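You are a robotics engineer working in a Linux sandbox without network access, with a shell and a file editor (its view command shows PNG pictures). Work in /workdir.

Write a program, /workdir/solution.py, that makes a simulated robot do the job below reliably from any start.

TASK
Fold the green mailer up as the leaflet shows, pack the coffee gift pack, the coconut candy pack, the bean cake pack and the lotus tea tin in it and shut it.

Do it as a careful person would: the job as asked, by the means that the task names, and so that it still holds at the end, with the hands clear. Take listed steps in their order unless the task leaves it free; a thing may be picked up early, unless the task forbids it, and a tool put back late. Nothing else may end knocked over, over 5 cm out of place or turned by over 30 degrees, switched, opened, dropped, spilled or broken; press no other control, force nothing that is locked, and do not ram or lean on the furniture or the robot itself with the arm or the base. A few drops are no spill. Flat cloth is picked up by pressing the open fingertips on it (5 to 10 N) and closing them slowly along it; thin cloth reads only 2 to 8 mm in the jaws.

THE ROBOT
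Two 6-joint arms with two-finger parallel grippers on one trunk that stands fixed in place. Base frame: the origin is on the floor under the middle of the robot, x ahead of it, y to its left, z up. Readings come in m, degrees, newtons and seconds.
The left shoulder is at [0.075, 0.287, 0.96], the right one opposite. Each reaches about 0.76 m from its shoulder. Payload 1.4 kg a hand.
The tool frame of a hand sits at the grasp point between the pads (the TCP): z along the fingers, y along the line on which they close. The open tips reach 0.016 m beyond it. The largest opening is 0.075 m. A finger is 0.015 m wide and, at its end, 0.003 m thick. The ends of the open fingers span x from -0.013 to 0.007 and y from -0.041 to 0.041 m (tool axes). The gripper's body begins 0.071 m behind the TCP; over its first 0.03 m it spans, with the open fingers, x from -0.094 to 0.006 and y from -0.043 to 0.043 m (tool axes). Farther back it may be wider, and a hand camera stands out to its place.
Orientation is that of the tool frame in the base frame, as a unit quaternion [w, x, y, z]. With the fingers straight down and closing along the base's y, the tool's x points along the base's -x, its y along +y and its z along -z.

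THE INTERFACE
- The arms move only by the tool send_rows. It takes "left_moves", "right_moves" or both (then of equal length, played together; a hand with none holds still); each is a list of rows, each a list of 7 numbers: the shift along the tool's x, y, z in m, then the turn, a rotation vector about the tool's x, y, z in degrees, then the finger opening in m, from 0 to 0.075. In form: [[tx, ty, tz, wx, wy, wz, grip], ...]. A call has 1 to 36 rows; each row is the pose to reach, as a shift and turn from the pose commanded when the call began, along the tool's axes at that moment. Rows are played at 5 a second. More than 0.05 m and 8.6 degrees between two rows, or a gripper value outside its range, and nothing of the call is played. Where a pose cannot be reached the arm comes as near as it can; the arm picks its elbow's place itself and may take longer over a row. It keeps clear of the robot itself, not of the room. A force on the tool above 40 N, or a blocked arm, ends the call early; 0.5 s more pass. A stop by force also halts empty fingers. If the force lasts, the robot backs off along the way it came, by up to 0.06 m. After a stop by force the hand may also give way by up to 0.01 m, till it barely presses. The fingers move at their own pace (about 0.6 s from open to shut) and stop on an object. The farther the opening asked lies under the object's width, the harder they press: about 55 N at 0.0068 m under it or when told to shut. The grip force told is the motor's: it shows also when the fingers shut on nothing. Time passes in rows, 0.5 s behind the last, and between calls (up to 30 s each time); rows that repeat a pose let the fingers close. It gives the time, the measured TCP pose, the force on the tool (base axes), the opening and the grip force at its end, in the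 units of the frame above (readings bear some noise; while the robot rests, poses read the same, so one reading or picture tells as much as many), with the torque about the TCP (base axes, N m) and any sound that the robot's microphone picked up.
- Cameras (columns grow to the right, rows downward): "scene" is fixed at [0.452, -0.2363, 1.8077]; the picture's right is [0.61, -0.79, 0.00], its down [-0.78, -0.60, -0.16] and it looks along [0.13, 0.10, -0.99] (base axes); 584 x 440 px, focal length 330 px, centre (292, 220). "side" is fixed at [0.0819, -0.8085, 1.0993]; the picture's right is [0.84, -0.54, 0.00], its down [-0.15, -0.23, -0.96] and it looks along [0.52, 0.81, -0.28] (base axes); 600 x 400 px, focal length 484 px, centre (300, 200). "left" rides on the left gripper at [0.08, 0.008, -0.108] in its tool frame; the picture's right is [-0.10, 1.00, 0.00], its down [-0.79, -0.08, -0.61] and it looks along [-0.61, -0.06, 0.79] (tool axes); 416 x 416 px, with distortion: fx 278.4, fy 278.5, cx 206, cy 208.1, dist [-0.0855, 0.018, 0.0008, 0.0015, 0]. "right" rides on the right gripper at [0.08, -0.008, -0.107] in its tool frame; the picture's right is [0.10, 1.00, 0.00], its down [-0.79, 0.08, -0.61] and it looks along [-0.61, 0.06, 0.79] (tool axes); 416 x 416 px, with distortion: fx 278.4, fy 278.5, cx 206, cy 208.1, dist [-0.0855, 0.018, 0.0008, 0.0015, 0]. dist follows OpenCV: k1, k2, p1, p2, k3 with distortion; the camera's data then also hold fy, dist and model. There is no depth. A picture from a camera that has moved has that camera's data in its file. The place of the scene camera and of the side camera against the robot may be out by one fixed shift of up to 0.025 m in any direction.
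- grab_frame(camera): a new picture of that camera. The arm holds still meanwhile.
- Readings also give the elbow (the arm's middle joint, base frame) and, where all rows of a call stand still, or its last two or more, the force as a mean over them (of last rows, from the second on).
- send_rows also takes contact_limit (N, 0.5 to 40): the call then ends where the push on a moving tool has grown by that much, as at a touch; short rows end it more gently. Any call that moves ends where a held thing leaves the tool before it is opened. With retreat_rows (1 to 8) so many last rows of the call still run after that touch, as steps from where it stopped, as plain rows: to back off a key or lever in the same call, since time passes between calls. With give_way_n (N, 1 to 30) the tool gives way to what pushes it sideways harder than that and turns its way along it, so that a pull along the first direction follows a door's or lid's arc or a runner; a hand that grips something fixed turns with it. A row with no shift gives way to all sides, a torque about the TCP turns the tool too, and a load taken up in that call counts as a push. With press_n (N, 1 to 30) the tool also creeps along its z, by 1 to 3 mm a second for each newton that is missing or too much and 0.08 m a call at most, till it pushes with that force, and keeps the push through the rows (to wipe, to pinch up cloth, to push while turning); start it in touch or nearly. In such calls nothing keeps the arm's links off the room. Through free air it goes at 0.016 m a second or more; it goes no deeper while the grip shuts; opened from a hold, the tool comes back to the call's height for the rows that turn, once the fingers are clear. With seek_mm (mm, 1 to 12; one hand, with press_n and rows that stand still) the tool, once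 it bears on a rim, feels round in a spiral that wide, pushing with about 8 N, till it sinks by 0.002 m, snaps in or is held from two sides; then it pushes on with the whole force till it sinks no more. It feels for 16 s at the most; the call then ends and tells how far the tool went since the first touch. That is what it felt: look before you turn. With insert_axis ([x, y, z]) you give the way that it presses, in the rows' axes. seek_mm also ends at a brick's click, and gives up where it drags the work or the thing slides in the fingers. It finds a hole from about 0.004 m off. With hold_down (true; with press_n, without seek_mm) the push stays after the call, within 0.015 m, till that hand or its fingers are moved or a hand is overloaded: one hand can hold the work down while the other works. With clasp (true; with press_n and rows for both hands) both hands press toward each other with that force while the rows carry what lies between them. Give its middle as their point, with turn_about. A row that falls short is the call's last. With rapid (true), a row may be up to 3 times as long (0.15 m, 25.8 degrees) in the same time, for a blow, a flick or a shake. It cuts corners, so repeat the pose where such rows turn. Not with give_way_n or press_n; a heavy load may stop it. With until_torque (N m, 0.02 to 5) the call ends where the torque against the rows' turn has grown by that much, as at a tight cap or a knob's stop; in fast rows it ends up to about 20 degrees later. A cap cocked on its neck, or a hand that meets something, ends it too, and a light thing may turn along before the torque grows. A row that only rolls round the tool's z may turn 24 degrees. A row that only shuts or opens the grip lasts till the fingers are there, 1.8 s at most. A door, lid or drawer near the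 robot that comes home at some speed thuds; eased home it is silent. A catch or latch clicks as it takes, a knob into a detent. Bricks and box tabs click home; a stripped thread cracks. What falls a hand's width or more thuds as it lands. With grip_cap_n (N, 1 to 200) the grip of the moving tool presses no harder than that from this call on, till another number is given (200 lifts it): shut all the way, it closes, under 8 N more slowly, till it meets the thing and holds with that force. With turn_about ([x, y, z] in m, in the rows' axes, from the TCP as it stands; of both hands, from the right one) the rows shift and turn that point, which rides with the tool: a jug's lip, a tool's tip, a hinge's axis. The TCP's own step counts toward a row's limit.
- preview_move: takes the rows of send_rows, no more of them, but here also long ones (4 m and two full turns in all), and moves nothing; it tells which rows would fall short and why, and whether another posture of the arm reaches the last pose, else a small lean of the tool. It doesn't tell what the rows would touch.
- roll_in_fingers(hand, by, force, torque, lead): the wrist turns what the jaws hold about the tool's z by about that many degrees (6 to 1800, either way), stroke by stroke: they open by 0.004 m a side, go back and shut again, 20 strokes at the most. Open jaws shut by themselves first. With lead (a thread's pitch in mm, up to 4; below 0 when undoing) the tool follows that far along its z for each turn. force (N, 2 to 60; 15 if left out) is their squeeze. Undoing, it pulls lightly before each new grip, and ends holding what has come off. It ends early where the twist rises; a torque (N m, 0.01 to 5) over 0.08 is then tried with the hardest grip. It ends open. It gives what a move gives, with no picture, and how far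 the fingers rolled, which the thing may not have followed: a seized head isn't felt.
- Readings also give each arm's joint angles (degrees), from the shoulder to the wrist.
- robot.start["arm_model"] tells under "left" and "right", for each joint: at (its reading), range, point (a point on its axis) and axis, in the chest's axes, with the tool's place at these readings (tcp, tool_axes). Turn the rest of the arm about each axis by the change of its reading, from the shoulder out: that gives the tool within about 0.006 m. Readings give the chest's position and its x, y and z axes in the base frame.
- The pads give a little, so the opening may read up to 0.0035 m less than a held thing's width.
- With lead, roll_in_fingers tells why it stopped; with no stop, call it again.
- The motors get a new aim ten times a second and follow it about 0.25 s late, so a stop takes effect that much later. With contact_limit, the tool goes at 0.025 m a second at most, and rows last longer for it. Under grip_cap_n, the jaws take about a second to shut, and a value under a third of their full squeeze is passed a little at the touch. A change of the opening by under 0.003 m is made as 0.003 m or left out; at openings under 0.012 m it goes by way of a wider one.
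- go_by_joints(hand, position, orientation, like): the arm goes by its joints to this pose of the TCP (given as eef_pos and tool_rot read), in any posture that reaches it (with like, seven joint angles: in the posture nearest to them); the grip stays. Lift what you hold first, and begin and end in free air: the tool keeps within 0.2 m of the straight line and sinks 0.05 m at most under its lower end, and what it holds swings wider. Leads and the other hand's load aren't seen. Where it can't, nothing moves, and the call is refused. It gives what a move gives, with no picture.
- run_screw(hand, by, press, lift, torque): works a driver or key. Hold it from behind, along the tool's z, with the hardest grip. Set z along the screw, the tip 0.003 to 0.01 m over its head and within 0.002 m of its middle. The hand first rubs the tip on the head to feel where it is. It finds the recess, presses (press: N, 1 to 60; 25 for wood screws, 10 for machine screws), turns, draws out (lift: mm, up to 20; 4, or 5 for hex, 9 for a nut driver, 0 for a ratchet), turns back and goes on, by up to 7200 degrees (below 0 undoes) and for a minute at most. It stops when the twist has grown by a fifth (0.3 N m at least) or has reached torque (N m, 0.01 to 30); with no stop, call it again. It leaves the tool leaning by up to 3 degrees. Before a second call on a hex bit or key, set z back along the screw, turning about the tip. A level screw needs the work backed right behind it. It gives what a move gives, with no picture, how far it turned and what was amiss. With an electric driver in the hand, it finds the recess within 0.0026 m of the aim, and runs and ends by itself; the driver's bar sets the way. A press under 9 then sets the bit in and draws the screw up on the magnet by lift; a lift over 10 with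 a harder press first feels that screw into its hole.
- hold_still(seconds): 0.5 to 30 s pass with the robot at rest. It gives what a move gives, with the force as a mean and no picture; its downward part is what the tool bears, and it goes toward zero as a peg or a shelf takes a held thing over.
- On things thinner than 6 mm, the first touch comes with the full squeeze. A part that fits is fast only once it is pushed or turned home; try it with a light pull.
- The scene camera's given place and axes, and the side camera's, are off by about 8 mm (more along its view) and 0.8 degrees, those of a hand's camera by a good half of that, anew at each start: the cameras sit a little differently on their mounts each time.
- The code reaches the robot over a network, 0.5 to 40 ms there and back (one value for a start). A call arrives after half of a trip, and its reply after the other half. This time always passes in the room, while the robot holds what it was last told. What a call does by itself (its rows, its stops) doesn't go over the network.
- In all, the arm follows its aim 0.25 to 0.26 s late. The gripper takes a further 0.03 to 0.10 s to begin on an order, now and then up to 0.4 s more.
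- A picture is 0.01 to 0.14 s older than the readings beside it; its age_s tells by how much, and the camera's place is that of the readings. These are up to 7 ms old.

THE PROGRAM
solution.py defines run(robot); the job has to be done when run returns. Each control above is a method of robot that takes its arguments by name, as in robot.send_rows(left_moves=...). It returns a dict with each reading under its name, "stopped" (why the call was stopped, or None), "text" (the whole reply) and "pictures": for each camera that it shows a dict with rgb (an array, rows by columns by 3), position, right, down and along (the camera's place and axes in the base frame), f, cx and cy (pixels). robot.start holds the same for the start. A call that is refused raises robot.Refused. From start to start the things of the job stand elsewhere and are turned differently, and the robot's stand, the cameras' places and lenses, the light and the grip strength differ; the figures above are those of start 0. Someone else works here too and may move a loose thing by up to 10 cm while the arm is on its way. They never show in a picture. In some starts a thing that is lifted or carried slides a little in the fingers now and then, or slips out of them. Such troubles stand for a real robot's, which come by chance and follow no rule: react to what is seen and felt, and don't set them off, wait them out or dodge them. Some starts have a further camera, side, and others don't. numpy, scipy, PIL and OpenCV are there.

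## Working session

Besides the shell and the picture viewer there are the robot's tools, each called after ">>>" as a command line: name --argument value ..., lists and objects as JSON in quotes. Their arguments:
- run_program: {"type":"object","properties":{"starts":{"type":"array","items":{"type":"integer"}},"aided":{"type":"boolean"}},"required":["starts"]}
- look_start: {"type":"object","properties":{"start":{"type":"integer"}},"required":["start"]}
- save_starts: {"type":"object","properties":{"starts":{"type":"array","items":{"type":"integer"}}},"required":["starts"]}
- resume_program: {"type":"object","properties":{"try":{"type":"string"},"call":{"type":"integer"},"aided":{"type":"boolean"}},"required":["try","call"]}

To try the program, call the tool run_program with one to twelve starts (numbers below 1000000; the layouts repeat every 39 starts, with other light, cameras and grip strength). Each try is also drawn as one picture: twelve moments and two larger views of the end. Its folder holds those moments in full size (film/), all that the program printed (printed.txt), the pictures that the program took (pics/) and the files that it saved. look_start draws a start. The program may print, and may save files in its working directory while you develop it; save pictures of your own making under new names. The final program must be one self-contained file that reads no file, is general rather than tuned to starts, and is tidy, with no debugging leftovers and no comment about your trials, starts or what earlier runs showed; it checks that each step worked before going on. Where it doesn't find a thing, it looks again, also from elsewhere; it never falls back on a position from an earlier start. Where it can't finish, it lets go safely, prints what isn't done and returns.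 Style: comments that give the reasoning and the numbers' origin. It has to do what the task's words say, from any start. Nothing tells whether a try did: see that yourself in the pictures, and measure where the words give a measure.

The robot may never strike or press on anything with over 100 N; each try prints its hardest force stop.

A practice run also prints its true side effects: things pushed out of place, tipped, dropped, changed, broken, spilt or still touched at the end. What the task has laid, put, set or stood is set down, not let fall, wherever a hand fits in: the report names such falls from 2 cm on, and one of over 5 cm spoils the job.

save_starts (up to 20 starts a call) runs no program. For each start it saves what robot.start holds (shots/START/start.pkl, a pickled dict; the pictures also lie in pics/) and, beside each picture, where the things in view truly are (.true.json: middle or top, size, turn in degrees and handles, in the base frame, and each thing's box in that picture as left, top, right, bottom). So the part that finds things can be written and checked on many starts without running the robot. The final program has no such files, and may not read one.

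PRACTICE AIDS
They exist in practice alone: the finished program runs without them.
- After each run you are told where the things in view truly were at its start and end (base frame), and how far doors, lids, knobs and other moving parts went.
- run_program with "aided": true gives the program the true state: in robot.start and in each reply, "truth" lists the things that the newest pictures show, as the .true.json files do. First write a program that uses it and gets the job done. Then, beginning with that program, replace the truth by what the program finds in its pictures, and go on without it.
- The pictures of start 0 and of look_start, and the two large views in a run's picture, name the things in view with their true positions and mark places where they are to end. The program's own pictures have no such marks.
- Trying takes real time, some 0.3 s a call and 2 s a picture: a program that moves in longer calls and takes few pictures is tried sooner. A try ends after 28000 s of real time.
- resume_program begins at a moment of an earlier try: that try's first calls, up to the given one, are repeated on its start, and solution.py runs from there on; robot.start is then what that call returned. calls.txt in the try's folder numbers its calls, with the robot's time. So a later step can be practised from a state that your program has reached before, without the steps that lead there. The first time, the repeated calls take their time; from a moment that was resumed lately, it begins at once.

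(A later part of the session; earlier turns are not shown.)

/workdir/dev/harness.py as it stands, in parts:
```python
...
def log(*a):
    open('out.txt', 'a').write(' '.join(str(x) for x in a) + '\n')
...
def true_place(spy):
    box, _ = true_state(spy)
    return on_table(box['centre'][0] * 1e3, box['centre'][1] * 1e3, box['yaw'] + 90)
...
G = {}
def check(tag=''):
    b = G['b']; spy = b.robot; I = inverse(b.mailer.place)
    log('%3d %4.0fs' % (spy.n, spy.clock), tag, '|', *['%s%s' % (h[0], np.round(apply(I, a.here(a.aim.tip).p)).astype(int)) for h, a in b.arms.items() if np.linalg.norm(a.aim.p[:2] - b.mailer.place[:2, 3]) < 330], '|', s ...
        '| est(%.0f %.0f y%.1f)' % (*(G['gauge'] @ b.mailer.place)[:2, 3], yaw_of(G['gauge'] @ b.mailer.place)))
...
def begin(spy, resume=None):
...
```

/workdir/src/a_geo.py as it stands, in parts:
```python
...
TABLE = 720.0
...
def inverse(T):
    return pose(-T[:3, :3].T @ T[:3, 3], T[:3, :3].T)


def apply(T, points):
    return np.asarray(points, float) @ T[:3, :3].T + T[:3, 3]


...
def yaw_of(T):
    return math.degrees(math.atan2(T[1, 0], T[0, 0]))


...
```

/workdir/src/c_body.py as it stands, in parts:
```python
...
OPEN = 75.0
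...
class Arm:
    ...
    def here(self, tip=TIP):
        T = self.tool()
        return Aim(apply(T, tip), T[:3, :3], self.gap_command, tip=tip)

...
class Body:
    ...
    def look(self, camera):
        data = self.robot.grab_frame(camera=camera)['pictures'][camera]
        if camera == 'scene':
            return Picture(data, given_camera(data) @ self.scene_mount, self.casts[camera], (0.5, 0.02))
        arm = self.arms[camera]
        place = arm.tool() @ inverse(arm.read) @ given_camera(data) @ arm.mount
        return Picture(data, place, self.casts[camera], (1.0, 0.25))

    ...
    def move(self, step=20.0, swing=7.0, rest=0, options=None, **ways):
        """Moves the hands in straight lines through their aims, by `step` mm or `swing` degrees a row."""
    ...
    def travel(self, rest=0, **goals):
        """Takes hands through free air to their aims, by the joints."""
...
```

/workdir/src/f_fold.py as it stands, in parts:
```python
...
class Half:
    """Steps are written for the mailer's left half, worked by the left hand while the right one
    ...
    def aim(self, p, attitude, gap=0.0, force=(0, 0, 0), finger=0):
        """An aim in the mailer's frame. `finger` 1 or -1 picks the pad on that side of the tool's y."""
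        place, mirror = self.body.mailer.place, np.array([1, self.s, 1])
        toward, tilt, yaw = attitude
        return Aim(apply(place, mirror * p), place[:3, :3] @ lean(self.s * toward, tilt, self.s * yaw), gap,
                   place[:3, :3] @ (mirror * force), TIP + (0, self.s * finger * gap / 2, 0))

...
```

```bash
cd /workdir; cat src/d_see.py src/e_cal.py
```

```text
# ---------------------------------------------------------------- seeing the mailer

def given_camera(data):
    U, _, V = np.linalg.svd(np.column_stack([data['right'], data['down'], data['along']]))
    return pose(np.array(data['position']) * 1000, U @ V)


class Picture:
    def __init__(self, data, camera, cast=(0.0, 0.0, 0.0), slack=(0.0, 0.0)):
        self.camera, self.slack = camera, slack
        self.rgb = data['rgb']
        self.focal = np.array([data['f'], data.get('fy', data['f'])])
        self.centre = np.array([data['cx'], data['cy']])
        self.dist = np.array(data.get('dist', np.zeros(5)), float)
        # Ratios of colours do not change in shadow, and a colour cast only shifts their logarithms.
        # Measured log(G/R): card 0.41, table -0.22; log(G/B): 0.28 for both; the grey arms have 0.
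        self.logs = np.log(cv2.GaussianBlur(self.rgb.astype(np.float32), (0, 0), 0.6) + 8) - np.float32(cast)
        self.green = self.logs[..., 1] - self.logs[..., 0]
        self.yellow = self.logs[..., 1] - self.logs[..., 2]
        card = (self.green > 0.22) & (self.yellow > 0.08) & (self.logs[..., 1] > 3.5)
        table = (self.green < -0.06) & (self.yellow > 0.12) & (self.logs[..., 1] > 3.7)
        self.evidence = card.astype(np.float32) - table

    def colour_cast(self):
        """What this camera adds to the logarithms of R, G and B, judged by the card's colour."""
        inside = cv2.erode((self.evidence > 0).astype(np.uint8), np.ones((15, 15))) > 0
        return np.array([0.41 - np.median(self.green[inside]), 0.0, 0.28 - np.median(self.yellow[inside])])

    def project(self, points, camera=None):
        local = apply(inverse(self.camera if camera is None else camera), points)
        x, y = (local[..., i] / np.maximum(local[..., 2], 5.0) for i in (0, 1))
        k1, k2, p1, p2, k3 = self.dist
        r = np.minimum(x * x + y * y, 2.0)
        gain = 1 + r * (k1 + r * (k2 + r * k3))
        x, y = np.clip(x, -9, 9), np.clip(y, -9, 9)
        bent = np.stack([x * gain + 2 * p1 * x * y + p2 * (r + 2 * x * x),
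                         y * gain + p1 * (r + 2 * y * y) + 2 * p2 * x * y], -1)
        return self.centre + self.focal * bent

    def silhouette(self, mailer, camera=None):
        mask = np.zeros(self.green.shape, np.uint8)
        for name, frame in mailer.frames().items():
            outline = self.project(apply(frame, OUTLINES[name]), camera)
            cv2.fillPoly(mask, [np.round(outline * 8).astype(np.int32)], 1, shift=3)
        return mask


def outline_points(corners, spacing):
    """Points along a closed outline, and the direction of the outline at each."""
    points, ways = [], []
    for a, b in zip(corners, corners[1:] + corners[:1]):
        a, b = np.array([*a, 0.0]), np.array([*b, 0.0])
        count = max(1, round(np.linalg.norm(b - a) / spacing))
        points += [a + (b - a) * i / count for i in range(count)]
        ways += [(b - a) / count] * count
    return np.array(points), np.array(ways)


OUTLINES = {name: outline_points(panel[3], 15)[0] + (0, 0, CARD / 2) for name, panel in PANELS.items()}
EDGES = {name: outline_points(panel[3], 4) for name, panel in PANELS.items()}


def search(picture, mailer, reach, turns):
    """The place within `reach` and among these turns where the mailer's shape covers most card
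    and least table. Picture and shape are both laid flat on the table, 3 mm a cell."""
    cell, margin = 3.0, round(reach / 3.0)
    steps = cell * np.arange(-105 - margin, 106 + margin)
    grid = np.stack([*np.meshgrid(steps, steps, indexing='ij'), np.zeros((len(steps),) * 2)], -1)
    grid += mailer.place[:3, 3]
    pixels = picture.project(grid).astype(np.float32)
    pixels[apply(inverse(picture.camera), grid)[..., 2] < 20] = -9
    seen = cv2.remap(picture.evidence, pixels[..., 0], pixels[..., 1], cv2.INTER_LINEAR)
    flat = max(map(abs, mailer.folds.values())) < 10
    inner = np.ascontiguousarray(pixels[margin:-margin, margin:-margin])
    best = (-np.inf, None)
    for angle in turns:
        turned = Mailer(mailer.place @ pose(R=rot_z(angle)), mailer.folds)
        if flat:    # drawn from above, so that parts outside the picture are there too
            shape = np.zeros(inner.shape[:2], np.float32)
            for name, frame in turned.frames().items():
                corners = (apply(frame, OUTLINES[name]) - mailer.place[:3, 3])[:, 1::-1] / cell + 105
                cv2.fillPoly(shape, [np.round(corners * 8).astype(np.int32)], 1.0, shift=3)
        else:
            shape = cv2.remap(picture.silhouette(turned).astype(np.float32), inner[..., 0], inner[..., 1],
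                              cv2.INTER_LINEAR)
        scores = cv2.matchTemplate(seen, shape, cv2.TM_CCORR)
        at = np.array(np.unravel_index(scores.argmax(), scores.shape))
        if scores.max() > best[0]:
            best = (scores.max(), pose([*(cell * (at - margin)), 0]) @ turned.place)
    return Mailer(best[1], mailer.folds)


class Fit:
    """Fits the mailer's outline to the borders between card and table in some pictures.

    The spreads say what may change and by about how much: the mailer's place (mm, degrees), creases
    by name (degrees), and each picture's camera (its `slack`). `pixels`: how far off it may start."""

    def __init__(self, pictures, mailer, place=(0, 0), folds=None, pixels=8):
        self.pictures, self.start, self.names = pictures, mailer, list(folds or {})
        self.spread = np.array([place[0], place[0], place[1]] + [folds[name] for name in self.names]
                               + [v for p in pictures for v in [p.slack[0]] * 3 + [math.radians(p.slack[1])] * 3], float)
        x = np.zeros(len(self.spread))      # in units of the spreads
        for reach in (pixels, pixels, 0.6 * pixels + 1, 0.3 * pixels + 2, 3, 3):
            cameras, mailer = self.state(x)
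            samples, normals, misses, denied = zip(*[borders(p, c, mailer, reach) for p, c in zip(pictures, cameras)])
            normals, misses, at = np.vstack(normals), np.concatenate(misses), self.locate(x, samples)
            slopes = np.column_stack([((self.locate(x + 1e-3 * e, samples) - at) * normals).sum(1) / 1e-3
                                      for e in np.eye(len(x))])
            step = np.zeros(len(x))
            for _ in range(8):
                # Neighbouring samples share their errors, so each counts as if 1.5 pixels uncertain.
                weights = 1 / (1 + ((misses - slopes @ step) / max(0.6, reach / 4)) ** 2) / 1.5 ** 2
                known = slopes.T @ (slopes * weights[:, None]) + np.eye(len(x))
                step = np.linalg.solve(known, slopes.T @ (weights * misses) - x)
            x += step
        self.cameras, self.mailer = self.state(x)
        self.covariance = np.linalg.inv(known) * np.outer(self.spread, self.spread)
        self.doubt = dict(zip(['x', 'y', 'yaw'] + self.names, np.sqrt(np.diag(self.covariance))))
        self.matched, self.denied = int((np.abs(misses - slopes @ step) < 1.2).sum()), sum(denied)

    def state(self, x):
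        x, folds = x * self.spread, dict(self.start.folds)
        for name, change in zip(self.names, x[3:]):
            folds[name] += change
        cameras = [p.camera @ nudge(v) for p, v in zip(self.pictures, x[3 + len(self.names):].reshape(-1, 6))]
        return cameras, Mailer(self.start.place @ pose((x[0], x[1], 0), rot_z(x[2])), folds)

    def locate(self, x, samples):
        cameras, mailer = self.state(x)
        frames = np.array(list(mailer.frames().values()))
        return np.vstack([p.project(on_panels(frames, *s), c) for p, c, s in zip(self.pictures, cameras, samples)])


def on_panels(frames, panels, points):
    return np.einsum('nij,nj->ni', frames[panels, :3, :3], points) + frames[panels, :3, 3]


def borders(picture, camera, mailer, reach):
    """Outline points that stand against the table, their outward normals in the picture, and
    how many pixels farther out the card really ends."""
    frames, panels, points, ways = np.array(list(mailer.frames().values())), [], [], []
    for index, (name, frame) in enumerate(zip(PANELS, frames)):
        # The cut edges are dark: the green ends where the face turned to the camera does.
        height = CARD * (apply(inverse(frame), camera[:3, 3])[2] > CARD / 2)
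        edge = EDGES[name][0] + EDGES[name][1] / 2 + (0, 0, height)
        before = apply(inverse(camera) @ frame, edge)[:, 2] > 30
        panels += [index] * before.sum()
        points.append(edge[before])
        ways.append(EDGES[name][1][before])
    panels, points = np.array(panels, int), np.vstack(points)
    at = picture.project(on_panels(frames, panels, points), camera)
    along = unit(picture.project(on_panels(frames, panels, points + np.vstack(ways) / 10), camera) - at)
    normals = np.column_stack([along[:, 1], -along[:, 0]])

    def read(image, offsets, order):
        spots = at[:, None] + np.asarray(offsets, float)[None, :, None] * normals[:, None]
        return map_coordinates(image, [spots[..., 1], spots[..., 0]], order=order, output=float)

    covered = read(picture.silhouette(mailer, camera), (-4, -2.2, 2.2, 4), 0)
    outward = covered[:, 1] - covered[:, 2]
    normals *= outward[:, None]
    free = np.where(outward > 0, covered[:, 3], covered[:, 0]) == 0
    keep = (outward != 0) & free & ((at > 3) & (at < np.array(picture.green.shape[::-1]) - 4)).all(1)
    panels, points, at, normals = panels[keep], points[keep], at[keep], normals[keep]

    offsets = np.arange(-round(reach) - 3.5, round(reach) + 3.6, 0.5)
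    green, kind = read(picture.green, offsets, 1), read(picture.evidence, offsets, 1)
    drop = green[:, 5:-9] - green[:, 9:-5]
    drop *= (np.maximum(kind[:, 1:-13], kind[:, 3:-11]) > 0.5) & (np.minimum(kind[:, 11:-3], kind[:, 14:]) < -0.5)
    rows = np.arange(len(at))
    best = np.clip((drop * (1 - 0.3 * np.abs(offsets[7:-7]) / reach)).argmax(1), 1, drop.shape[1] - 2)
    a, b, c = (drop[rows, best + i] for i in (-1, 0, 1))
    misses = offsets[best + 7] + 0.5 * np.clip(0.5 * (a - c) / np.minimum(a - 2 * b + c, -1e-6), -1, 1)
    found = b > 0.15
    # Where the same colour lies on both sides, the picture denies that an edge is here.
    middle = len(offsets) // 2
    denied = int((~found & (kind[:, middle - 5] * kind[:, middle + 5] > 0.5)).sum())
    return (panels[found], points[found]), normals[found], misses[found], denied


# ---------------------------------------------------------------- calibration on the flat blank

def parking(side):
    """Out of the scene camera's way, and still over the work table."""
    s = SIGN[side]
    return Aim((250, s * 470, 950), lean(s * 45, 10, s * 35), OPEN)


def park(body, *sides):
    for _ in range(3):
        if body.travel(**{side: parking(side) for side in sides or SIGN}):
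            return
    raise Failed('the hands cannot get clear of the work')


def agrees(fit, least):
    return fit.matched >= least and fit.denied <= 0.15 * fit.matched


def apart(a, b):
    """How far the blank's ends are from each other in two places."""
    ends = [(250, 0, 0), (0, 220, 0), (0, -220, 0)]
    return np.linalg.norm(apply(a, ends) - apply(b, ends), axis=1).max()


def find_blank(body):
    """The flat blank as the scene camera shows it, searched for over the whole work area."""
    for _ in range(3):
        picture = body.look('scene')
        guess = search(picture, Mailer(on_table(380, -40, 0)), 240, range(-88, 89, 4))
        picture.slack = (12, 0.8)
        fit = Fit([picture], guess, place=(30, 6))
        if agrees(fit, 150):
            return picture, fit
    raise Failed('the flat mailer is not to be seen')


# Views for the left hand (mirrored for the right): lean toward, tilt, yaw, the fingertips' height,
# and the spot on the blank to look at. They turn every joint both ways.
VIEWS = [(-30, 15, -30, 190, 40, 20), (-40, 45, -40, 120, 80, 0), (-100, 45, -100, 110, 20, -30),
         (-110, 35, -10, 90, 0, -40), (-30, 15, 60, 100, 20, 20), (30, 35, 50, 110, 60, 60),
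         (10, 45, -20, 80, 90, 30), (20, 25, -90, 100, 30, 0), (-60, 15, -130, 100, 0, 0),
         (-70, 10, -50, 70, -20, 50), (-60, 50, 20, 110, 60, -20), (0, 20, 0, 130, -20, 0)]


def sight_blank(body, side):
    """Pictures of the blank from many postures; for each, where the camera truly was."""
    s, arm, blank, sightings = SIGN[side], body.arms[side], body.mailer, []
    for toward, tilt, yaw, height, x, y in VIEWS:
        R = lean(s * toward, tilt, s * yaw)
        # The upper half of the picture is free of the fingers; this is the ray through its middle.
        eye, ray = R @ (80, 0, -124), R @ (-0.33, 0, 1.0)
        for nearer in (0, 40, 80, 120, -40):
            spot = apply(blank.place, (x, s * y, 0)) + nearer * np.array([-0.6, 0.8 * s, 0])
            aim = Aim(spot + ray * (height + eye[2]) / ray[2] - eye, R, 0)
            q, _, room = arm.solve(aim)
            if room > 3 and body.clearance(side, q, 0, None, body.other(side).balls()) > 35:
                break
        else:
            continue
        if len(sightings) == 9 or not body.travel(rest=1, **{side: aim}):
            continue
        picture = body.look(side)
        if not sightings and (picture.evidence > 0).mean() > 0.1:
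            body.casts[side] = body.casts[side] + picture.colour_cast()
        given = inverse(arm.tool()) @ picture.camera @ inverse(arm.mount)
        picture.camera = blank.place @ inverse(search(picture, blank, 70, range(-10, 11, 2)).place) @ picture.camera
        picture.slack = (30, 6)
        for pixels in (14, 5):
            fit = Fit([picture], blank, pixels=pixels)
            picture.camera = fit.cameras[0]
        if agrees(fit, 70):
            sightings.append((arm.loaded_joints(), given, inverse(blank.place) @ picture.camera, fit.covariance[3:, 3:]))
    return sightings


def fit_arms(place, sightings):
    """Each arm's joint offsets, camera mount and seat, and the blank's place, that explain the
    sightings. The spreads are those met in practice."""
    spread = np.concatenate([np.radians([1.2, 0.6, 0.7, 2.5, 1, 2.5]), [3, 3, 5], np.radians([0.35] * 3),
                             [4, 2.5, 1.5], np.radians([0.2, 0.3, 0.05])])
    spread = np.concatenate([spread, spread, [40, 40, 3]])
    scatter = np.diag([0.5] * 3 + [0.002] * 3) ** 2
    weights = {side: [np.linalg.inv(np.linalg.cholesky(one[3] + scatter)) for one in sightings[side]] for side in SIGN}

    def unpack(x):
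        x = x * spread
        arms = {side: (v[:6], nudge(v[6:12]), seat_pose(USUAL_SEAT + v[12:])) for side, v in zip(SIGN, (x[:18], x[18:36]))}
        return arms, place @ pose((x[36], x[37], 0), rot_z(x[38]))

    def misfits(x):
        arms, blank = unpack(x)
        out = []
        for side, (offsets, mount, seat) in arms.items():
            for (q, given, seen, _), weight in zip(sightings[side], weights[side]):
                error = inverse(blank @ seen) @ seat @ forward(side, q + offsets) @ given @ mount
                error = weight @ np.concatenate([error[:3, 3], turn_vector(error[:3, :3])])
                out.append(error / (1 + error @ error / 25) ** 0.25)
        return np.concatenate(out + [x])

    result = least_squares(misfits, np.zeros(39), method='lm', xtol=1e-4, ftol=1e-4)
    return (*unpack(result.x), 2 * result.cost / sum(map(len, sightings.values())))


def calibrate(body):
    """The readings are some degrees off. The blank's outline is known, so pictures of it tell
    where the hands truly are; the scene camera is then fitted to the same blank."""
    park(body)
    picture, before = find_blank(body)
    body.casts['scene'] = picture.colour_cast()
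    for _ in range(3):
        body.mailer = Mailer(before.mailer.place)
        sightings = {}
        for side in SIGN:
            sightings[side] = sight_blank(body, side)
            park(body, side)
        picture, after = find_blank(body)
        # It is no yardstick if someone moved it meanwhile.
        still = apart(after.mailer.place, before.mailer.place) < 4
        before = after
        if still and min(map(len, sightings.values())) >= 5:
            break
    else:
        raise Failed('the hand cameras get no good view of the mailer')
    arms, place, misfit = fit_arms(body.mailer.place, sightings)
    log('calibrated', {k: len(v) for k, v in sightings.items()}, round(misfit, 1))
    for side, arm in body.arms.items():
        arm.offsets, arm.mount, arm.seat = arms[side]
        arm.aim = arm.here()
    body.mailer = Mailer(place)
    given = picture.camera
    picture.camera = place @ inverse(after.mailer.place) @ after.cameras[0]
    body.scene_mount = inverse(given) @ Fit([picture], body.mailer, pixels=4).cameras[0]
```

```bash
cd /workdir; cat src/f_fold.py dev/harness.py dev/x2.py dev/des.py dev/build.py dev/o.sh dev/mont.py dev/fake.py dev/ld.py
```

```text
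# ---------------------------------------------------------------- folding

class Half:
    """Steps are written for the mailer's left half, worked by the left hand while the right one
    holds; this mirrors them for the other half."""

    def __init__(self, body, side):
        self.body, self.side, self.s = body, side, SIGN[side]
        self.worker, self.holder = body.arms[side], body.other(side)

    def aim(self, p, attitude, gap=0.0, force=(0, 0, 0), finger=0):
        """An aim in the mailer's frame. `finger` 1 or -1 picks the pad on that side of the tool's y."""
        place, mirror = self.body.mailer.place, np.array([1, self.s, 1])
        toward, tilt, yaw = attitude
        return Aim(apply(place, mirror * p), place[:3, :3] @ lean(self.s * toward, tilt, self.s * yaw), gap,
                   place[:3, :3] @ (mirror * force), TIP + (0, self.s * finger * gap / 2, 0))

    def reached(self, arm):
        """Where the point that an arm last aimed with now is, in the mailer's frame."""
        return apply(inverse(self.body.mailer.place), arm.here(arm.aim.tip).p) * (1, self.s, 1)

    def move(self, work=None, hold=None, **how):
        ways = {arm.side: way for arm, way in ((self.worker, work), (self.holder, hold)) if way}
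        return self.body.move(**ways, **how)

    def travel(self, work=None, hold=None):
        for arm, aim in ((self.holder, hold), (self.worker, work)):
            if aim and not self.body.travel(**{arm.side: aim}):
                return False
        return True


def observe(body, cameras=('scene',), **folds):
    """Brings the mailer's place, and the creases named with their spreads, up to date."""
    folds = {name.replace('_', ' '): spread for name, spread in folds.items()}
    pictures = [body.look(camera) for camera in cameras]
    fit = Fit(pictures, body.mailer, place=(6, 2), folds=folds, pixels=8)
    if not agrees(fit, 60):
        fit = Fit(pictures, search(pictures[0], body.mailer, 130, range(-40, 41, 3)), place=(6, 2), folds=folds)
    body.mailer = fit.mailer
    return fit


def square_up(body, target):
    """Drags the flat blank with two fingertips until it lies square to the robot at the target."""
    side = 'left' if body.mailer.place[1, 3] + target[1, 3] > 0 else 'right'
    half = Half(body, side)
    for _ in range(5):
        start = body.mailer.place
        if abs(yaw_of(inverse(target) @ start)) < 2 and np.abs((start - target)[:2, 3]).max() < 8:
            return
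        # The lean is kept square to the jaws, so that both fingertips bear alike.
        spot, attitude = (20, 0, CARD), (0, 25, 0)
        pull = unit(apply(target, spot) - apply(start, spot))
        half.travel(half.aim((20, 0, 35), attitude, OPEN))
        half.move([half.aim((20, 0, 8), attitude, OPEN), half.aim(spot, attitude, OPEN, (0, 0, -4))], step=15)
        body.mailer.place = target
        end = half.aim(spot, attitude, OPEN, (0, 0, -4))
        half.move([half.worker.aim.but(force=end.force + 1.5 * pull), end.but(force=end.force + 1.5 * pull), end],
                  step=10, swing=3)
        half.move([end.but(force=(0, 0, 0)), end.but((0, 0, 40), force=(0, 0, 0))])
        park(body, side)
        observe(body)
        check('slid')
    raise Failed('the blank does not slide square')


def press(half, p, attitude, gap=0.0, force=12):
    """The holding hand pins the card to the table with its fingertips."""
    x, y = p
    half.travel(hold=half.aim((x, y, 32), attitude, gap))
    half.move(hold=[half.aim((x, y, 7), attitude, gap), half.aim((x, y, CARD), attitude, gap),
                    half.aim((x, y, CARD), attitude, gap, (0, 0, -force))], step=15)


def let_go(half):
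    here = half.holder.here()
    half.move(hold=[half.holder.aim.but(force=(0, 0, -2)), half.holder.aim.but(force=(0, 0, 0)),
                    half.holder.aim.but((0, 0, 30), force=(0, 0, 0))], step=15)


def lift_flap(half, x, crease, edge, attitude, angles, gap=60):
    """Raises a flap that lies flat on the table. Nothing gets under it, so a pad is pressed against
    its cut edge and takes the edge up by friction, far enough for the crease to keep a bend."""
    def pad(y, z, force=(0, 0, 0)):
        return half.aim((x, y, z), attitude, gap, force, finger=1)

    half.travel(pad(edge + 10, 30))
    half.move([pad(edge + 10, 6), pad(edge + 10, 0, (0, 0, -1))], step=14)
    low = half.reached(half.worker)[2]
    half.move([pad(edge + 9, low, (0, 0, -1.5)), pad(edge, low, (0, -2, -1.5)), pad(edge - 1, low, (0, -4, -1.5))],
              step=6, rest=1)
    radius, centre = edge - crease, half.reached(half.worker)[1] - (edge - crease)
    check('edge z %.1f y %.1f' % (low, centre - crease))
    half.move([pad(centre + radius * cos(a), low + radius * sin(a), (0, -3 * cos(a) - sin(a), cos(a) - 3 * sin(a)))
               for a in angles], step=10)
    check('lifted')
    _, y, z = half.reached(half.worker)
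    half.move([pad(y, z), pad(y + 15, z + 5), pad(edge + 15, z + 15)], step=12)


# ======== dev harness ========
import pickle, time, builtins, os, traceback, copy
np.set_printoptions(precision=1, suppress=True, linewidth=170)
def log(*a):
    open('out.txt', 'a').write(' '.join(str(x) for x in a) + '\n')
SHORT = {'front wall': 'front', 'back wall': 'back', 'lid': 'lid'}
for _s in SIGN:
    for _a, _b in (('front ear', 'front ear'), ('back ear', 'back ear'), ('outer wall', 'outer'), ('wall top', 'top'), ('inner wall', 'inner'), ('lid wing', 'wing')):
        SHORT[f'{_s} {_a}'] = f'{_s} {_b}'
class Spy:
    """records every call"""
    def __init__(s, robot):
        s.r = robot; s.start = robot.start; s.Refused = robot.Refused; s.n = 0; s.truth = robot.start.get('truth'); s.rec = []; s.t0 = time.time(); s.clock = robot.start['clock']; s.npic = 0
    def __getattr__(s, name):
        f = getattr(s.r, name)
        def call(**kw):
            r = f(**kw); s.n += 1
            if r.get('truth'): s.truth = r['truth']
            s.clock = r.get('clock', s.clock)
            if name == 'grab_frame': s.npic += 1
            for k, v in r.items():
                if 'out of reach' in k or 'sound' in k or 'hear' in k or (k == 'stopped' and v): log('   !!', s.n, k[:30], str(v)[:200])
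            return r
        return call
def true_state(spy):
    out = {}; box = None
    for t in spy.truth or []:
        n = t['name']
        if n == 'green mailer': box = t
        elif 'now' in t: out[SHORT.get(n[13:], n[13:])] = t['now']
    return box, out
def true_place(spy):
    box, _ = true_state(spy)
    return on_table(box['centre'][0] * 1e3, box['centre'][1] * 1e3, box['yaw'] + 90)
def state(spy):
    box, f = true_state(spy)
    s = ' '.join('%s=%.0f' % (''.join(w[0] for w in k.split()) if ' ' in k else k, v) for k, v in f.items() if abs(v) > 0.7)
    if box: s += ' box(%.0f %.0f %.0f y%.0f t%.0f)' % (box['centre'][0] * 1e3, box['centre'][1] * 1e3, box['centre'][2] * 1e3 - 721, (box['yaw'] + 270) % 360 - 180, box['tilt'])
    return s
def variant(tag):
    for i in range(99):
        try: os.makedirs(f'/tmp/lock_{tag}_{i}'); return i
        except FileExistsError: pass
def run(robot):
    spy = Spy(robot)
    try: experiment(spy)
    except SystemExit: pass
    except Exception: log(traceback.format_exc()[-900:])
    log('end: calls', spy.n, 'pics', spy.npic, 'clock', spy.clock, 'real %.0f' % (time.time() - spy.t0))
G = {}
def check(tag=''):
    b = G['b']; spy = b.robot; I = inverse(b.mailer.place)
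    log('%3d %4.0fs' % (spy.n, spy.clock), tag, '|', *['%s%s' % (h[0], np.round(apply(I, a.here(a.aim.tip).p)).astype(int)) for h, a in b.arms.items() if np.linalg.norm(a.aim.p[:2] - b.mailer.place[:2, 3]) < 330], '|', state(spy),
        '| est(%.0f %.0f y%.1f)' % (*(G['gauge'] @ b.mailer.place)[:2, 3], yaw_of(G['gauge'] @ b.mailer.place)))
def dump_state(b):
    return dict(arms={h: {k: (v.__dict__ if k == 'aim' else v) for k, v in a.__dict__.items()} for h, a in b.arms.items()}, place=b.mailer.place, folds=b.mailer.folds,
                rest={k: v for k, v in b.__dict__.items() if k not in ('robot', 'arms', 'mailer', 'reply')}, gauge=G.get('gauge'), n=b.robot.n, extra=G.get('extra'))
def load_state(b, S, cal_only=False):
    for h, a in b.arms.items():
        for k, v in S['arms'][h].items():
            if k == 'aim': v = Aim(**v)
            if not cal_only or k in ('seat', 'offsets', 'mount'): setattr(a, k, v)
        if cal_only: a.aim = a.here()
    b.mailer = Mailer(S['place'], S['folds']); b.__dict__.update(S['rest']); G['gauge'] = S['gauge']; G['extra'] = S.get('extra')
    if not cal_only: b.robot.n = S['n']
def checkpoint(name):
    b = G['b']; pickle.dump(dump_state(b), open(f'state_{name}.pkl', 'wb')); log('checkpoint', name, 'call', b.robot.n)
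def begin(spy, resume=None):
    b = G['b'] = Body(spy)
    if resume:
        load_state(b, pickle.load(open(resume, 'rb'))); return b
    key = '/workdir/dev/cal/%.4f_%.4f_%.4f.pkl' % (*spy.start['left_eef_pos'][:2], spy.start['pictures']['scene']['rgb'].mean())
    G['goods'] = [t for t in spy.truth if 'mailer' not in t['name']]
    if os.path.exists(key):
        load_state(b, pickle.load(open(key, 'rb')), True); park(b)
    else:
        B = true_place(spy); calibrate(b); G['gauge'] = pose((B - b.mailer.place)[:3, 3]); pickle.dump(dump_state(b), open(key, 'wb'))
        log('gauge', G['gauge'][:2, 3], '%.1f' % (yaw_of(B) - yaw_of(b.mailer.place)))
    return b
def true_folds(b, names=None):
    b.look('scene'); f = true_state(b.robot)[1]
    b.mailer.folds.update({k: v for k, v in f.items() if k in b.mailer.folds})
def experiment(spy):
    b=begin(spy);check('cal')
    b.look('scene');ys=[t['centre'][1]*1e3 for t in spy.truth if 'pack' in t['name'] or 'tin' in t['name']]
    mid=(min(y for y in ys if y>0)+max(y for y in ys if y<0))/2
    square_up(b,on_table(400,mid,0));checkpoint('square')
    H=Half(b,'left' if mid<0 else 'right')
    press(H,(180,-40),(25,35,20));check('hold')
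    lift_flap(H,180,WING_Y,140,(-35,28,0),(0,2,5,8,12,16,20,25,30,35,40));check('released')
    let_go(H);press(H,(20,-40),(35,35,20));check('hold2')
    A=(-70,66,5);F=lambda p,f=(0,0,0):H.aim(p,A,OPEN,f,finger=1)
    H.travel(F((160,175,30)));H.move([F((160,160,4)),F((170,80,4))],step=12);check('under')
    b.look(H.side)
    H.move([F((56.5+114*cos(a),75,4+114*sin(a))) for a in range(5,61,5)],step=15);check('raised')
    b.look(H.side);b.look('scene');check('raised')
    H.move([F((56.5+114*cos(a),75,4+114*sin(a))) for a in (50,40,30,20)]+[F((160,175,40))],step=20);check('out')
    b.look('scene');check('out');checkpoint('fork')
exec(open('/workdir/dev/ld.py').read())
import itertools
np.set_printoptions(precision=0,suppress=True,linewidth=170)
ST=pickle.load(open('/workdir/shots/6/start.pkl','rb'))
class R0: start=ST
def mkbody(y=0,x=400,folds=None,yaw=0):
    b=Body(R0);b.mailer=Mailer(on_table(x,y,yaw),folds);return b
def _finger():
    P=[]
    Z=[16,8,-12,-52,-57];X0=[-6,-13,-32,-75,-75];YI=[0,0,1,3.5,3.5];YO=[2.5,3.5,6,24,24]
    for z in np.arange(16,-57.1,-3):
        f=lambda v:np.interp(-z,-np.array(Z),v)
        for x in np.linspace(f(X0),6.5,2+int((6-f(X0))/6)):
            P+=[(x,f(YI),z),(x,f(YO),z)]
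    return np.array(P)
FING=_finger()
BODY=np.array([(x,y,z) for x in np.linspace(-94,6,11) for y in np.linspace(-43,43,9) for z in(-57,-72,-87,-101) if x in(-94,6) or abs(y)==43 or z in(-57,-101)])
def cloud(b,side,aim):
    """points (n,4) with radius, and the distance of each from the fingertip"""
    arm=b.arms[side];q,_,room=arm.solve(aim);T=aim.tool();f=FING+(0,aim.gap/2,0)
    L=np.vstack([f,f*(1,-1,1),BODY]);B=arm.balls(q,aim.gap)
    return np.vstack([np.c_[apply(T,L),np.zeros(len(L))],B[22:]]),np.r_[np.linalg.norm(L-aim.tip,axis=1),np.full(len(B)-22,150)],room,B
def polyd(P,poly):
    a=np.array(poly,float);e=np.roll(a,-1,0)-a;r=P[:,None]-a
    t=np.clip((r*e).sum(-1)/(e*e).sum(-1),0,1);d=np.linalg.norm(r-t[...,None]*e,axis=-1).min(1)
    c=e[:,0]*r[...,1]-e[:,1]*r[...,0];return np.where((c>=0).all(1)|(c<=0).all(1),0,d)
def gaps(b,side,aim,folds=None,touch=(),near=22):
    """clearances by name; panels in touch (and the table) ignore the finger's last bit"""
    P,far,room,B=cloud(b,side,aim);m=Mailer(b.mailer.place,{**b.mailer.folds,**(folds or {})});out={'room':room}
    for n,F in m.frames().items():
        k=far>(near if any(t in n for t in touch) else -1)
        L=apply(inverse(F),P[k,:3]);d=np.hypot(polyd(L[:,:2],PANELS[n][3]),L[:,2]-1.3)-1.3-P[k,3];out[n]=d.min()
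    k=far>near;out['table']=(P[k,2]-P[k,3]).min()-TABLE
    out['deck']=(np.hypot(np.maximum(P[:,0]-DECK_X,0),np.maximum(P[:,2]-DECK_Z,0))-P[:,3]).min()
    return out,B
def worst(g,n=4): return ' '.join('%s %.0f'%(k.replace('left ','L').replace('right ','R').replace(' ',''),v) for k,v in sorted(g.items(),key=lambda kv:kv[1])[:n])
def draw(items,name='v/m.png',sc=1.3):
    """items: list of (body, folds, {side:aim}); three views each"""
    rows=[]
    for b,folds,aims in items:
        m=Mailer(b.mailer.place,{**b.mailer.folds,**(folds or {})});I=inverse(b.mailer.place);row=[]
        for f in(lambda p:np.c_[280-p[:,1],300-p[:,0]],lambda p:np.c_[280-p[:,1],400-p[:,2]],lambda p:np.c_[260+p[:,0],400-p[:,2]]):
            im=np.full((int(460*sc*.8),int(560*sc*.8),3),255,np.uint8);g=lambda p:(f(apply(I,p))*sc*.8).round().astype(np.int32)
            for (s,a),col in zip(aims.items(),((0,0,220),(220,0,0))):
                P=cloud(b,s,a)[0]
                for u,r in zip(g(P[:,:3]),P[:,3]): cv2.circle(im,tuple(map(int,u)),int(r*sc*.8),col,1)
            for n,F in m.frames().items(): cv2.polylines(im,[g(apply(F,OUTLINES[n]))],True,(0,140,0),1)
            row.append(im)
        rows.append(np.hstack(row))
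    cv2.imwrite(name,np.vstack(rows))
def att(d,yaw):
    """attitude from forward and inward lean components (degrees) for the left hand"""
    v=np.array([math.tan(math.radians(d[0])),-math.tan(math.radians(d[1]))]);return (math.degrees(math.atan2(v[1],v[0])),math.degrees(math.atan(np.linalg.norm(v))),yaw)
import sys,glob
src=''.join(open(f).read() for f in sorted(glob.glob('/workdir/src/*.py')))
if len(sys.argv)>1:
    src=src.replace('\ndef run(robot):','\ndef run_final(robot):')
    src+=open('/workdir/dev/harness.py').read()+''.join(open(f'/workdir/dev/{a}.py').read() for a in sys.argv[1:])
compile(src,'solution.py','exec')
open('/workdir/solution.py','w').write(src)
#!/bin/bash
# show out.txt of the last (or given) run
n=${1:-$(ls /workdir/runs | sort | tail -1 | cut -d_ -f1)}
for d in /workdir/runs/${n}_*; do echo "== $(basename $d)"; tail -n ${2:-60} $d/out.txt | cut -c1-230; done
import sys,glob,os
from PIL import Image, ImageDraw
# usage: mont.py run cols scale names...
run=sys.argv[1]; cols=int(sys.argv[2]); sc=float(sys.argv[3]); pats=sys.argv[4:]
d=sorted(glob.glob(f'runs/{run}_*'))[-1] if run!='last' else sorted(glob.glob('runs/*'),key=lambda s:int(os.path.basename(s).split('_')[0]))[-1]
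fs=[]
for p in pats: fs+=sorted(glob.glob(f'{d}/pics/{p}.png')) or sorted(glob.glob(f'{d}/{p}.png')) or sorted(glob.glob(f'{d}/{p}.jpg'))
ims=[Image.open(f).convert('RGB') for f in fs]
ims=[im.resize((int(im.width*sc),int(im.height*sc)),Image.LANCZOS) for im in ims]
w=max(i.width for i in ims);h=max(i.height for i in ims)
W=Image.new('RGB',(w*min(cols,len(ims)),h*((len(ims)+cols-1)//cols)))
for k,(im,f) in enumerate(zip(ims,fs)):
    ImageDraw.Draw(im).text((3,3),os.path.basename(f),fill=(255,255,0));W.paste(im,((k%cols)*w,(k//cols)*h))
W.save('v/m.png');print(d,len(ims),W.size)
# dry run of solution.py on a robot that simply follows its commands
import pickle,json,sys,os,numpy as np
os.makedirs('/tmp/fake',exist_ok=True);os.chdir('/tmp/fake');open('out.txt','w')
G={};exec(open('/workdir/solution.py').read(),G)
from scipy.spatial.transform import Rotation as Rot
class Fake:
    class Refused(Exception):pass
    def __init__(s,i):
        s.start=pickle.load(open(f'/workdir/shots/{i}/start.pkl','rb'));s.start['truth']=json.load(open(f'/workdir/shots/{i}/pics/000_scene.true.json'))['things'];s.st=dict(s.start)
    def send_rows(s,**kw):
        for h in('left','right'):
            if h+'_moves' not in kw: continue
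            T0=G['pose'](s.st[h+'_eef_pos'],G['from_quaternion'](s.st[h+'_tool_rot']));L=T0
            for r in kw[h+'_moves']:
                T=T0@G['pose'](r[:3],G['turn'](np.radians(r[3:6])));D=np.linalg.inv(L)@T;L=T
                assert np.linalg.norm(D[:3,3])<=0.05 and np.degrees(np.linalg.norm(G['turn_vector'](D[:3,:3])))<=8.6,(D)
            q=Rot.from_matrix(T[:3,:3]).as_quat();s.st.update({h+'_eef_pos':T[:3,3],h+'_tool_rot':q[[3,0,1,2]],h+'_finger_gap':r[6]});n=len(kw[h+'_moves'])
        s.st['clock']+=n/5+0.5;return dict(s.st)
    def grab_frame(s,camera): return {'pictures':s.start['pictures']}
G['run'](Fake(int(sys.argv[1])));print(open('out.txt').read())
import glob,pickle,sys,os
exec(''.join(open(f).read() for f in sorted(glob.glob('/workdir/src/*.py'))))
np.set_printoptions(precision=2,suppress=True,linewidth=170)
```

View /workdir/start0/pics/000_scene.png

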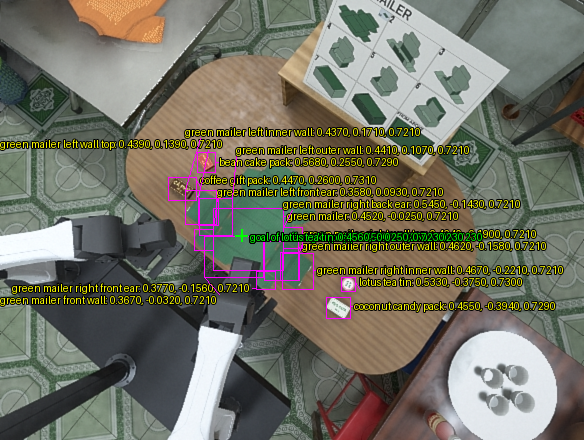

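View /workdir/start0/pics/000_side.png

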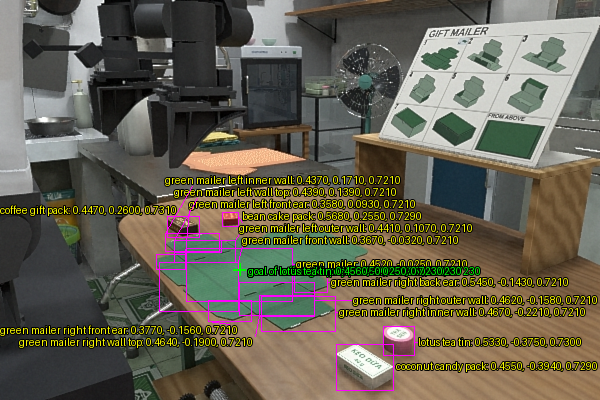

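```bash
cd /workdir; dev/o.sh 023 40; ls runs/023_start17; head -50 runs/023_start17/calls.txt | tail -5; tail -30 runs/023_start17/calls.txt | cut -c1-250
```

```text
== 023_start12
calibrated {'left': 9, 'right': 9} 2.9
gauge [-4.1  2. ] 0.4
 43   74s cal | |  box(430 100 0 y12 t0) | est(430 100 y11.6)
 50   85s slid | |  box(420 87 0 y11 t0) | est(419 87 y10.3)
   !! 52 stopped stopped in row 3 (left hand): the force on the tool passed its limit at 40 N (the readings are from after the stop); the commanded pose is now the measured one
 57   97s slid | |  box(414 81 0 y10 t0) | est(414 81 y8.8)
 63  108s slid | |  box(410 77 0 y9 t0) | est(410 77 y7.8)
 69  118s slid | |  box(409 75 0 y8 t0) | est(408 75 y7.3)
 75  129s slid | |  box(408 74 0 y8 t0) | est(408 74 y7.0)
Traceback (most recent call last):
  File "solution.py", line 964, in run
    try: experiment(spy)
         ~~~~~~~~~~^^^^^
  File "solution.py", line 1005, in experiment
    square_up(b,on_table(400,mid,0));checkpoint('square')
    ~~~~~~~~~^^^^^^^^^^^^^^^^^^^^^^^
  File "solution.py", line 882, in square_up
    raise Failed('the blank does not slide square')
<run_path>.Failed: the blank does not slide square

end: calls 75 pics 26 clock 129.1 real 142
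== 023_start17
calibrated {'left': 7, 'right': 9} 2.8
gauge [ 3.1 -5.5] -1.2
 41   73s cal | r[-248 -166  229] |  box(363 -196 0 y33 t0) | est(363 -196 y34.2)
 48   86s slid | |  box(387 -162 1 y24 t0) | est(387 -162 y24.6)
   !! 50 stopped stopped in row 3 (right hand): the force on the tool passed its limit at 40 N (the readings are from after the stop); the commanded pose is now the measured one
 55   98s slid | |  box(398 -149 1 y19 t0) | est(397 -148 y20.0)
   !! 57 stopped stopped in row 3 (right hand): the force on the tool passed its limit at 40 N (the readings are from after the stop); the commanded pose is now the measured one
 62  110s slid | |  box(402 -144 0 y17 t0) | est(401 -143 y17.7)
 68  121s slid | |  box(404 -141 0 y16 t0) | est(403 -140 y16.8)
 74  132s slid | |  box(406 -139 0 y15 t0) | est(405 -138 y15.7)
Traceback (most recent call last):
  File "solution.py", line 964, in run
    try: experiment(spy)
         ~~~~~~~~~~^^^^^
  File "solution.py", line 1005, in experiment
    square_up(b,on_table(400,mid,0));checkpoint('square')
    ~~~~~~~~~^^^^^^^^^^^^^^^^^^^^^^^
  File "solution.py", line 882, in square_up
    raise Failed('the blank does not slide square')
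<run_path>.Failed: the blank does not slide square

end: calls 74 pics 25 clock 131.5 real 146
== 023_start23
calibrated {'left': 8, 'right': 7} 3.1
gauge [2.5 1.7] 1.6
 37   69s cal | |  box(294 30 0 y-3 t0) | est(294 30 y-4.6)
   !! 40 left hand out of reach, approa row 2 (row 2: the arm would meet the robot's body; short by 0.004 m and 0.0 degrees)
 45   84s slid | |  box(349 19 1 y-1 t0) | est(348 17 y-2.6)
 51   96s slid | |  box(376 19 1 y-1 t0) | est(376 17 y-2.8)
 57  107s slid | |  box(388 18 0 y-1 t0) | est(387 16 y-2.2)
 63  118s slid | |  box(394 18 0 y-1 t0) | est(393 16 y-2.0)
 69  130s slid | |  box(397 19 0 y0 t0) | est(396 16 y-1.7)
Traceback (most recent call last):
  File "solution.py", line 964, in run
    try: experiment(spy)
         ~~~~~~~~~~^^^^^
  File "solution.py", line 1005, in experiment
    square_up(b,on_table(400,mid,0));checkpoint('square')
    ~~~~~~~~~^^^^^^^^^^^^^^^^^^^^^^^
  File "solution.py", line 882, in square_up
    raise Failed('the blank does not slide square')
<run_path>.Failed: the blank does not slide square

end: calls 69 pics 23 clock 129.7 real 138
calls.txt
film
film.png
out.txt
pics
printed.txt
solution.py
46 82.6 s send_rows
47 85.9 s send_rows
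48 85.9 s grab_frame
49 89.1 s send_rows
50 90.3 s send_rows
45 81.5 s send_rows
46 82.6 s send_rows
47 85.9 s send_rows
48 85.9 s grab_frame
49 89.1 s send_rows
50 90.3 s send_rows
51 93.0 s send_rows
52 94.2 s send_rows
53 97.3 s send_rows
54 98.1 s go_by_joints
55 98.1 s grab_frame
56 101.3 s send_rows
57 102.6 s send_rows
58 105.0 s send_rows
59 106.1 s send_rows
60 109.4 s send_rows
61 110.2 s go_by_joints
62 110.2 s grab_frame
63 113.3 s send_rows
64 114.5 s send_rows
65 116.6 s send_rows
66 117.7 s send_rows
67 120.9 s send_rows
68 120.9 s grab_frame
69 123.9 s send_rows
70 125.0 s send_rows
71 127.2 s send_rows
72 128.3 s send_rows
73 131.5 s send_rows
74 131.6 s grab_frame
```

```bash
cd /workdir; cat > dev/x3.py <<'EOF'
def experiment(spy):
    b=begin(spy);b.look('scene');check('cal')
    H=Half(b,'left' if b.mailer.place[1,3]>-50 else 'right');A=H.worker
    k=0
    for att,gap,f,step,fing in [((0,20,0),OPEN,4,10,0),((0,20,0),OPEN,1.5,10,0),((0,20,0),OPEN,10,10,0),((0,20,0),OPEN,4,2,0),((0,20,0),OPEN,4,30,0),((0,0,0),0,4,10,0),((0,20,0),0,4,10,0),((-90,30,0),0,4,10,0),((-90,30,0),OPEN,4,10,1),((-90,30,-90),0,4,10,0),((-90,50,0),0,4,10,0)]:
        sg=1 if k%2 else -1;k+=1
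        P=lambda y,z,F=0:H.aim((20,y,z),att,gap,(0,0,-F),finger=fing)
        H.travel(P(0,25));H.move([P(0,7)],step=15,rest=1)
        H.move([P(0,4),P(0,1.5),P(0,1.5,1),P(0,1.5,f)],step=3,rest=1)
        B0=true_place(spy);p0=A.here(A.aim.tip).p;fr=spy.r and b.reply[H.side+'_contact_force']
        H.move([P(30*sg,1.5,f)],step=step,rest=1)
        B1=true_place(spy);p1=A.here(A.aim.tip).p
        c=apply(inverse(B0),p0);d=apply(B1,c)-p0
        log(att,gap,f,step,'finger',p1-p0,'card',d,'yaw %.1f'%(yaw_of(B1)-yaw_of(B0)),'z %.1f'%(p1[2]-TABLE),fr)
        H.move([P(30*sg,2),P(30*sg,25)],step=12)
        b.mailer.place=inverse(G['gauge'])@true_place(spy)
EOF
python3 dev/build.py x3
```

```text
(no output)
```

>>> run_program --starts '[12]' --aided true

```text
start 12: the program ran to its end; ended at 85 s after 59 calls; force stops 0; side effects: none; picture: runs/024_start12/film.png
truly, at the start (base frame, m): green mailer middle [0.43, 0.1, 0.721], turned -78.0 degrees; coffee gift pack middle [0.446, 0.392, 0.731], turned -90.0 degrees; green mailer inside top [0.433, 0.101, 0.723], turned -78.0 degrees; coconut candy pack middle [0.454, -0.227, 0.729], turned -120.0 degrees; bean cake pack middle [0.555, 0.367, 0.729], turned -82.0 degrees; lotus tea tin middle [0.534, -0.264, 0.73], turned -8.0 degrees; green mailer left front ear middle [0.321, 0.204, 0.721], turned to -0.0 degrees (shut 90.0, open 0.0); green mailer left outer wall middle [0.401, 0.229, 0.721], turned to -0.0 degrees (shut 90.0, open 0.0); green mailer right front ear middle [0.374, -0.04, 0.721], turned to -0.0 degrees (shut 90.0, open 0.0); green mailer left wall top middle [0.394, 0.261, 0.721], turned to 0.0 degrees (shut 90.0, open 0.0); green mailer left inner wall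 middle [0.387, 0.292, 0.721], turned to 0.0 degrees (shut 90.0, open 0.0); green mailer front wall middle [0.346, 0.082, 0.721], turned to 0.0 degrees (shut 90.0, open 0.0); green mailer right wall top middle [0.465, -0.061, 0.721], turned to 0.0 degrees (shut 90.0, open 0.0); green mailer right inner wall middle [0.472, -0.092, 0.721], turned to 0.0 degrees (shut 90.0, open 0.0); green mailer left back ear middle [0.485, 0.24, 0.721], turned to 0.0 degrees (shut 90.0, open 0.0); green mailer right outer wall middle [0.458, -0.029, 0.721], turned to -0.0 degrees (shut 90.0, open 0.0)
truly, at the end (base frame, m): green mailer middle [0.439, 0.111, 0.722], turned -78.0 degrees; coffee gift pack middle [0.446, 0.392, 0.731], turned -90.0 degrees; green mailer inside top [0.443, 0.112, 0.723], turned -78.0 degrees; coconut candy pack middle [0.454, -0.227, 0.729], turned -120.0 degrees; bean cake pack middle [0.555, 0.367, 0.729], turned -82.0 degrees; lotus tea tin middle [0.534, -0.264, 0.73], turned -8.0 degrees; green mailer back wall middle [0.523, 0.128, 0.722], turned to 0.0 degrees (shut 90.0, open 0.0); green mailer front wall middle [0.356, 0.094, 0.722], turned to 0.1 degrees (shut 90.0, open 0.0); green mailer right outer wall middle [0.466, -0.019, 0.722], turned to 0.1 degrees (shut 90.0, open 0.0); green mailer right back ear middle [0.547, 0.006, 0.722], turned to 0.0 degrees (shut 90.0, open 0.0); green mailer left outer wall middle [0.413, 0.241, 0.722], turned to 0.0 degrees (shut 90.0, open 0.0); green mailer right front ear middle [0.382, -0.028, 0.722], turned to 0.0 degrees (shut 90.0, open 0.0); green mailer lid middle [0.605, 0.145, 0.722], turned to -0.0 degrees (shut 90.0, open 0.0); green mailer right wall top middle [0.473, -0.051, 0.722],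 turned to 0.0 degrees (shut 90.0, open 0.0); green mailer left back ear middle [0.497, 0.25, 0.722], turned to 0.2 degrees (shut 90.0, open 0.0); green mailer left front ear middle [0.332, 0.216, 0.722], turned to -0.0 degrees (shut 90.0, open 0.0)
truly, parts that move: green mailer left front ear turns from 90 (shut) to 0 (open) degrees: -0 at the start, -0 to -0 on the way, -0 at the end; green mailer left outer wall turns from 90 (shut) to 0 (open) degrees: -0 at the start, -0 to 0.1 on the way, 0 at the end; green mailer right front ear turns from 90 (shut) to 0 (open) degrees: -0 at the start, -0 to -0 on the way, 0 at the end; green mailer left wall top turns from 90 (shut) to 0 (open) degrees: 0 at the start, 0 to 0 on the way, 0 at the end; green mailer left inner wall turns from 90 (shut) to 0 (open) degrees: 0 at the start, 0 to 0 on the way, 0 at the end; green mailer front wall turns from 90 (shut) to 0 (open) degrees: 0 at the start, 0 to 0.1 on the way, 0.1 at the end; green mailer right wall top turns from 90 (shut) to 0 (open) degrees: 0 at the start, 0 to 0 on the way, 0 at the end; green mailer right inner wall turns from 90 (shut) to 0 (open) degrees: 0 at the start, 0 to 0 on the way, 0 at the end
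```

```bash
cd /workdir; dev/o.sh
```

```text
== 024_start12
  4    4s cal | |  box(430 100 0 y12 t0) | est(430 100 y11.6)
(0, 20, 0) 75.0 4 10 finger [  1.6 -11.3   2.3] card [ 2.  -6.6  0. ] yaw 1.0 z 8.3 [-1.4, 0.2, 7.9]
(0, 20, 0) 75.0 1.5 10 finger [ 0.3 17.7  2.4] card [0.1 6.6 0. ] yaw -1.0 z 8.0 [-0.5, 0.4, 5.2]
(0, 20, 0) 75.0 10 10 finger [-1.8 -1.6  3.1] card [0. 0. 0.] yaw 0.0 z 9.9 [0.3, 1.0, 13.1]
(0, 20, 0) 75.0 4 2 finger [-0.2 12.   2.7] card [0.  7.6 0. ] yaw -1.0 z 8.9 [-0.1, -1.0, 7.2]
(0, 20, 0) 75.0 4 30 finger [  2.9 -13.5   1.7] card [ 3. -8.  0.] yaw 0.0 z 7.8 [1.0, 0.3, 5.8]
(0, 0, 0) 0 4 10 finger [ 0.1 16.3  0.9] card [-1. 10.  0.] yaw 0.0 z 4.5 [0.2, 0.2, 6.9]
(0, 20, 0) 0 4 10 finger [-0.5 -2.7 -0.2] card [ 1. -2.  0.] yaw 0.0 z 5.9 [-1.7, 0.9, 7.1]
(-90, 30, 0) 0 4 10 finger [-3.2 20.   0.7] card [-4. 14.  0.] yaw 0.0 z 5.4 [0.2, 0.7, 6.6]
(-90, 30, 0) 75.0 4 10 finger [  4.6 -14.    0.1] card [  4. -11.   0.] yaw 0.0 z 5.1 [-1.2, 0.7, 5.5]
(-90, 30, -90) 0 4 10 finger [-0.7 13.3  1. ] card [-1.  8.  0.] yaw 0.0 z 8.0 [-1.2, 0.1, 8.3]
(-90, 50, 0) 0 4 10 finger [  8.6 -27.   -0. ] card [ 2.  -3.6  0. ] yaw 1.0 z 5.4 [0.3, -1.6, 5.3]
end: calls 59 pics 1 clock 84.5 real 85
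```

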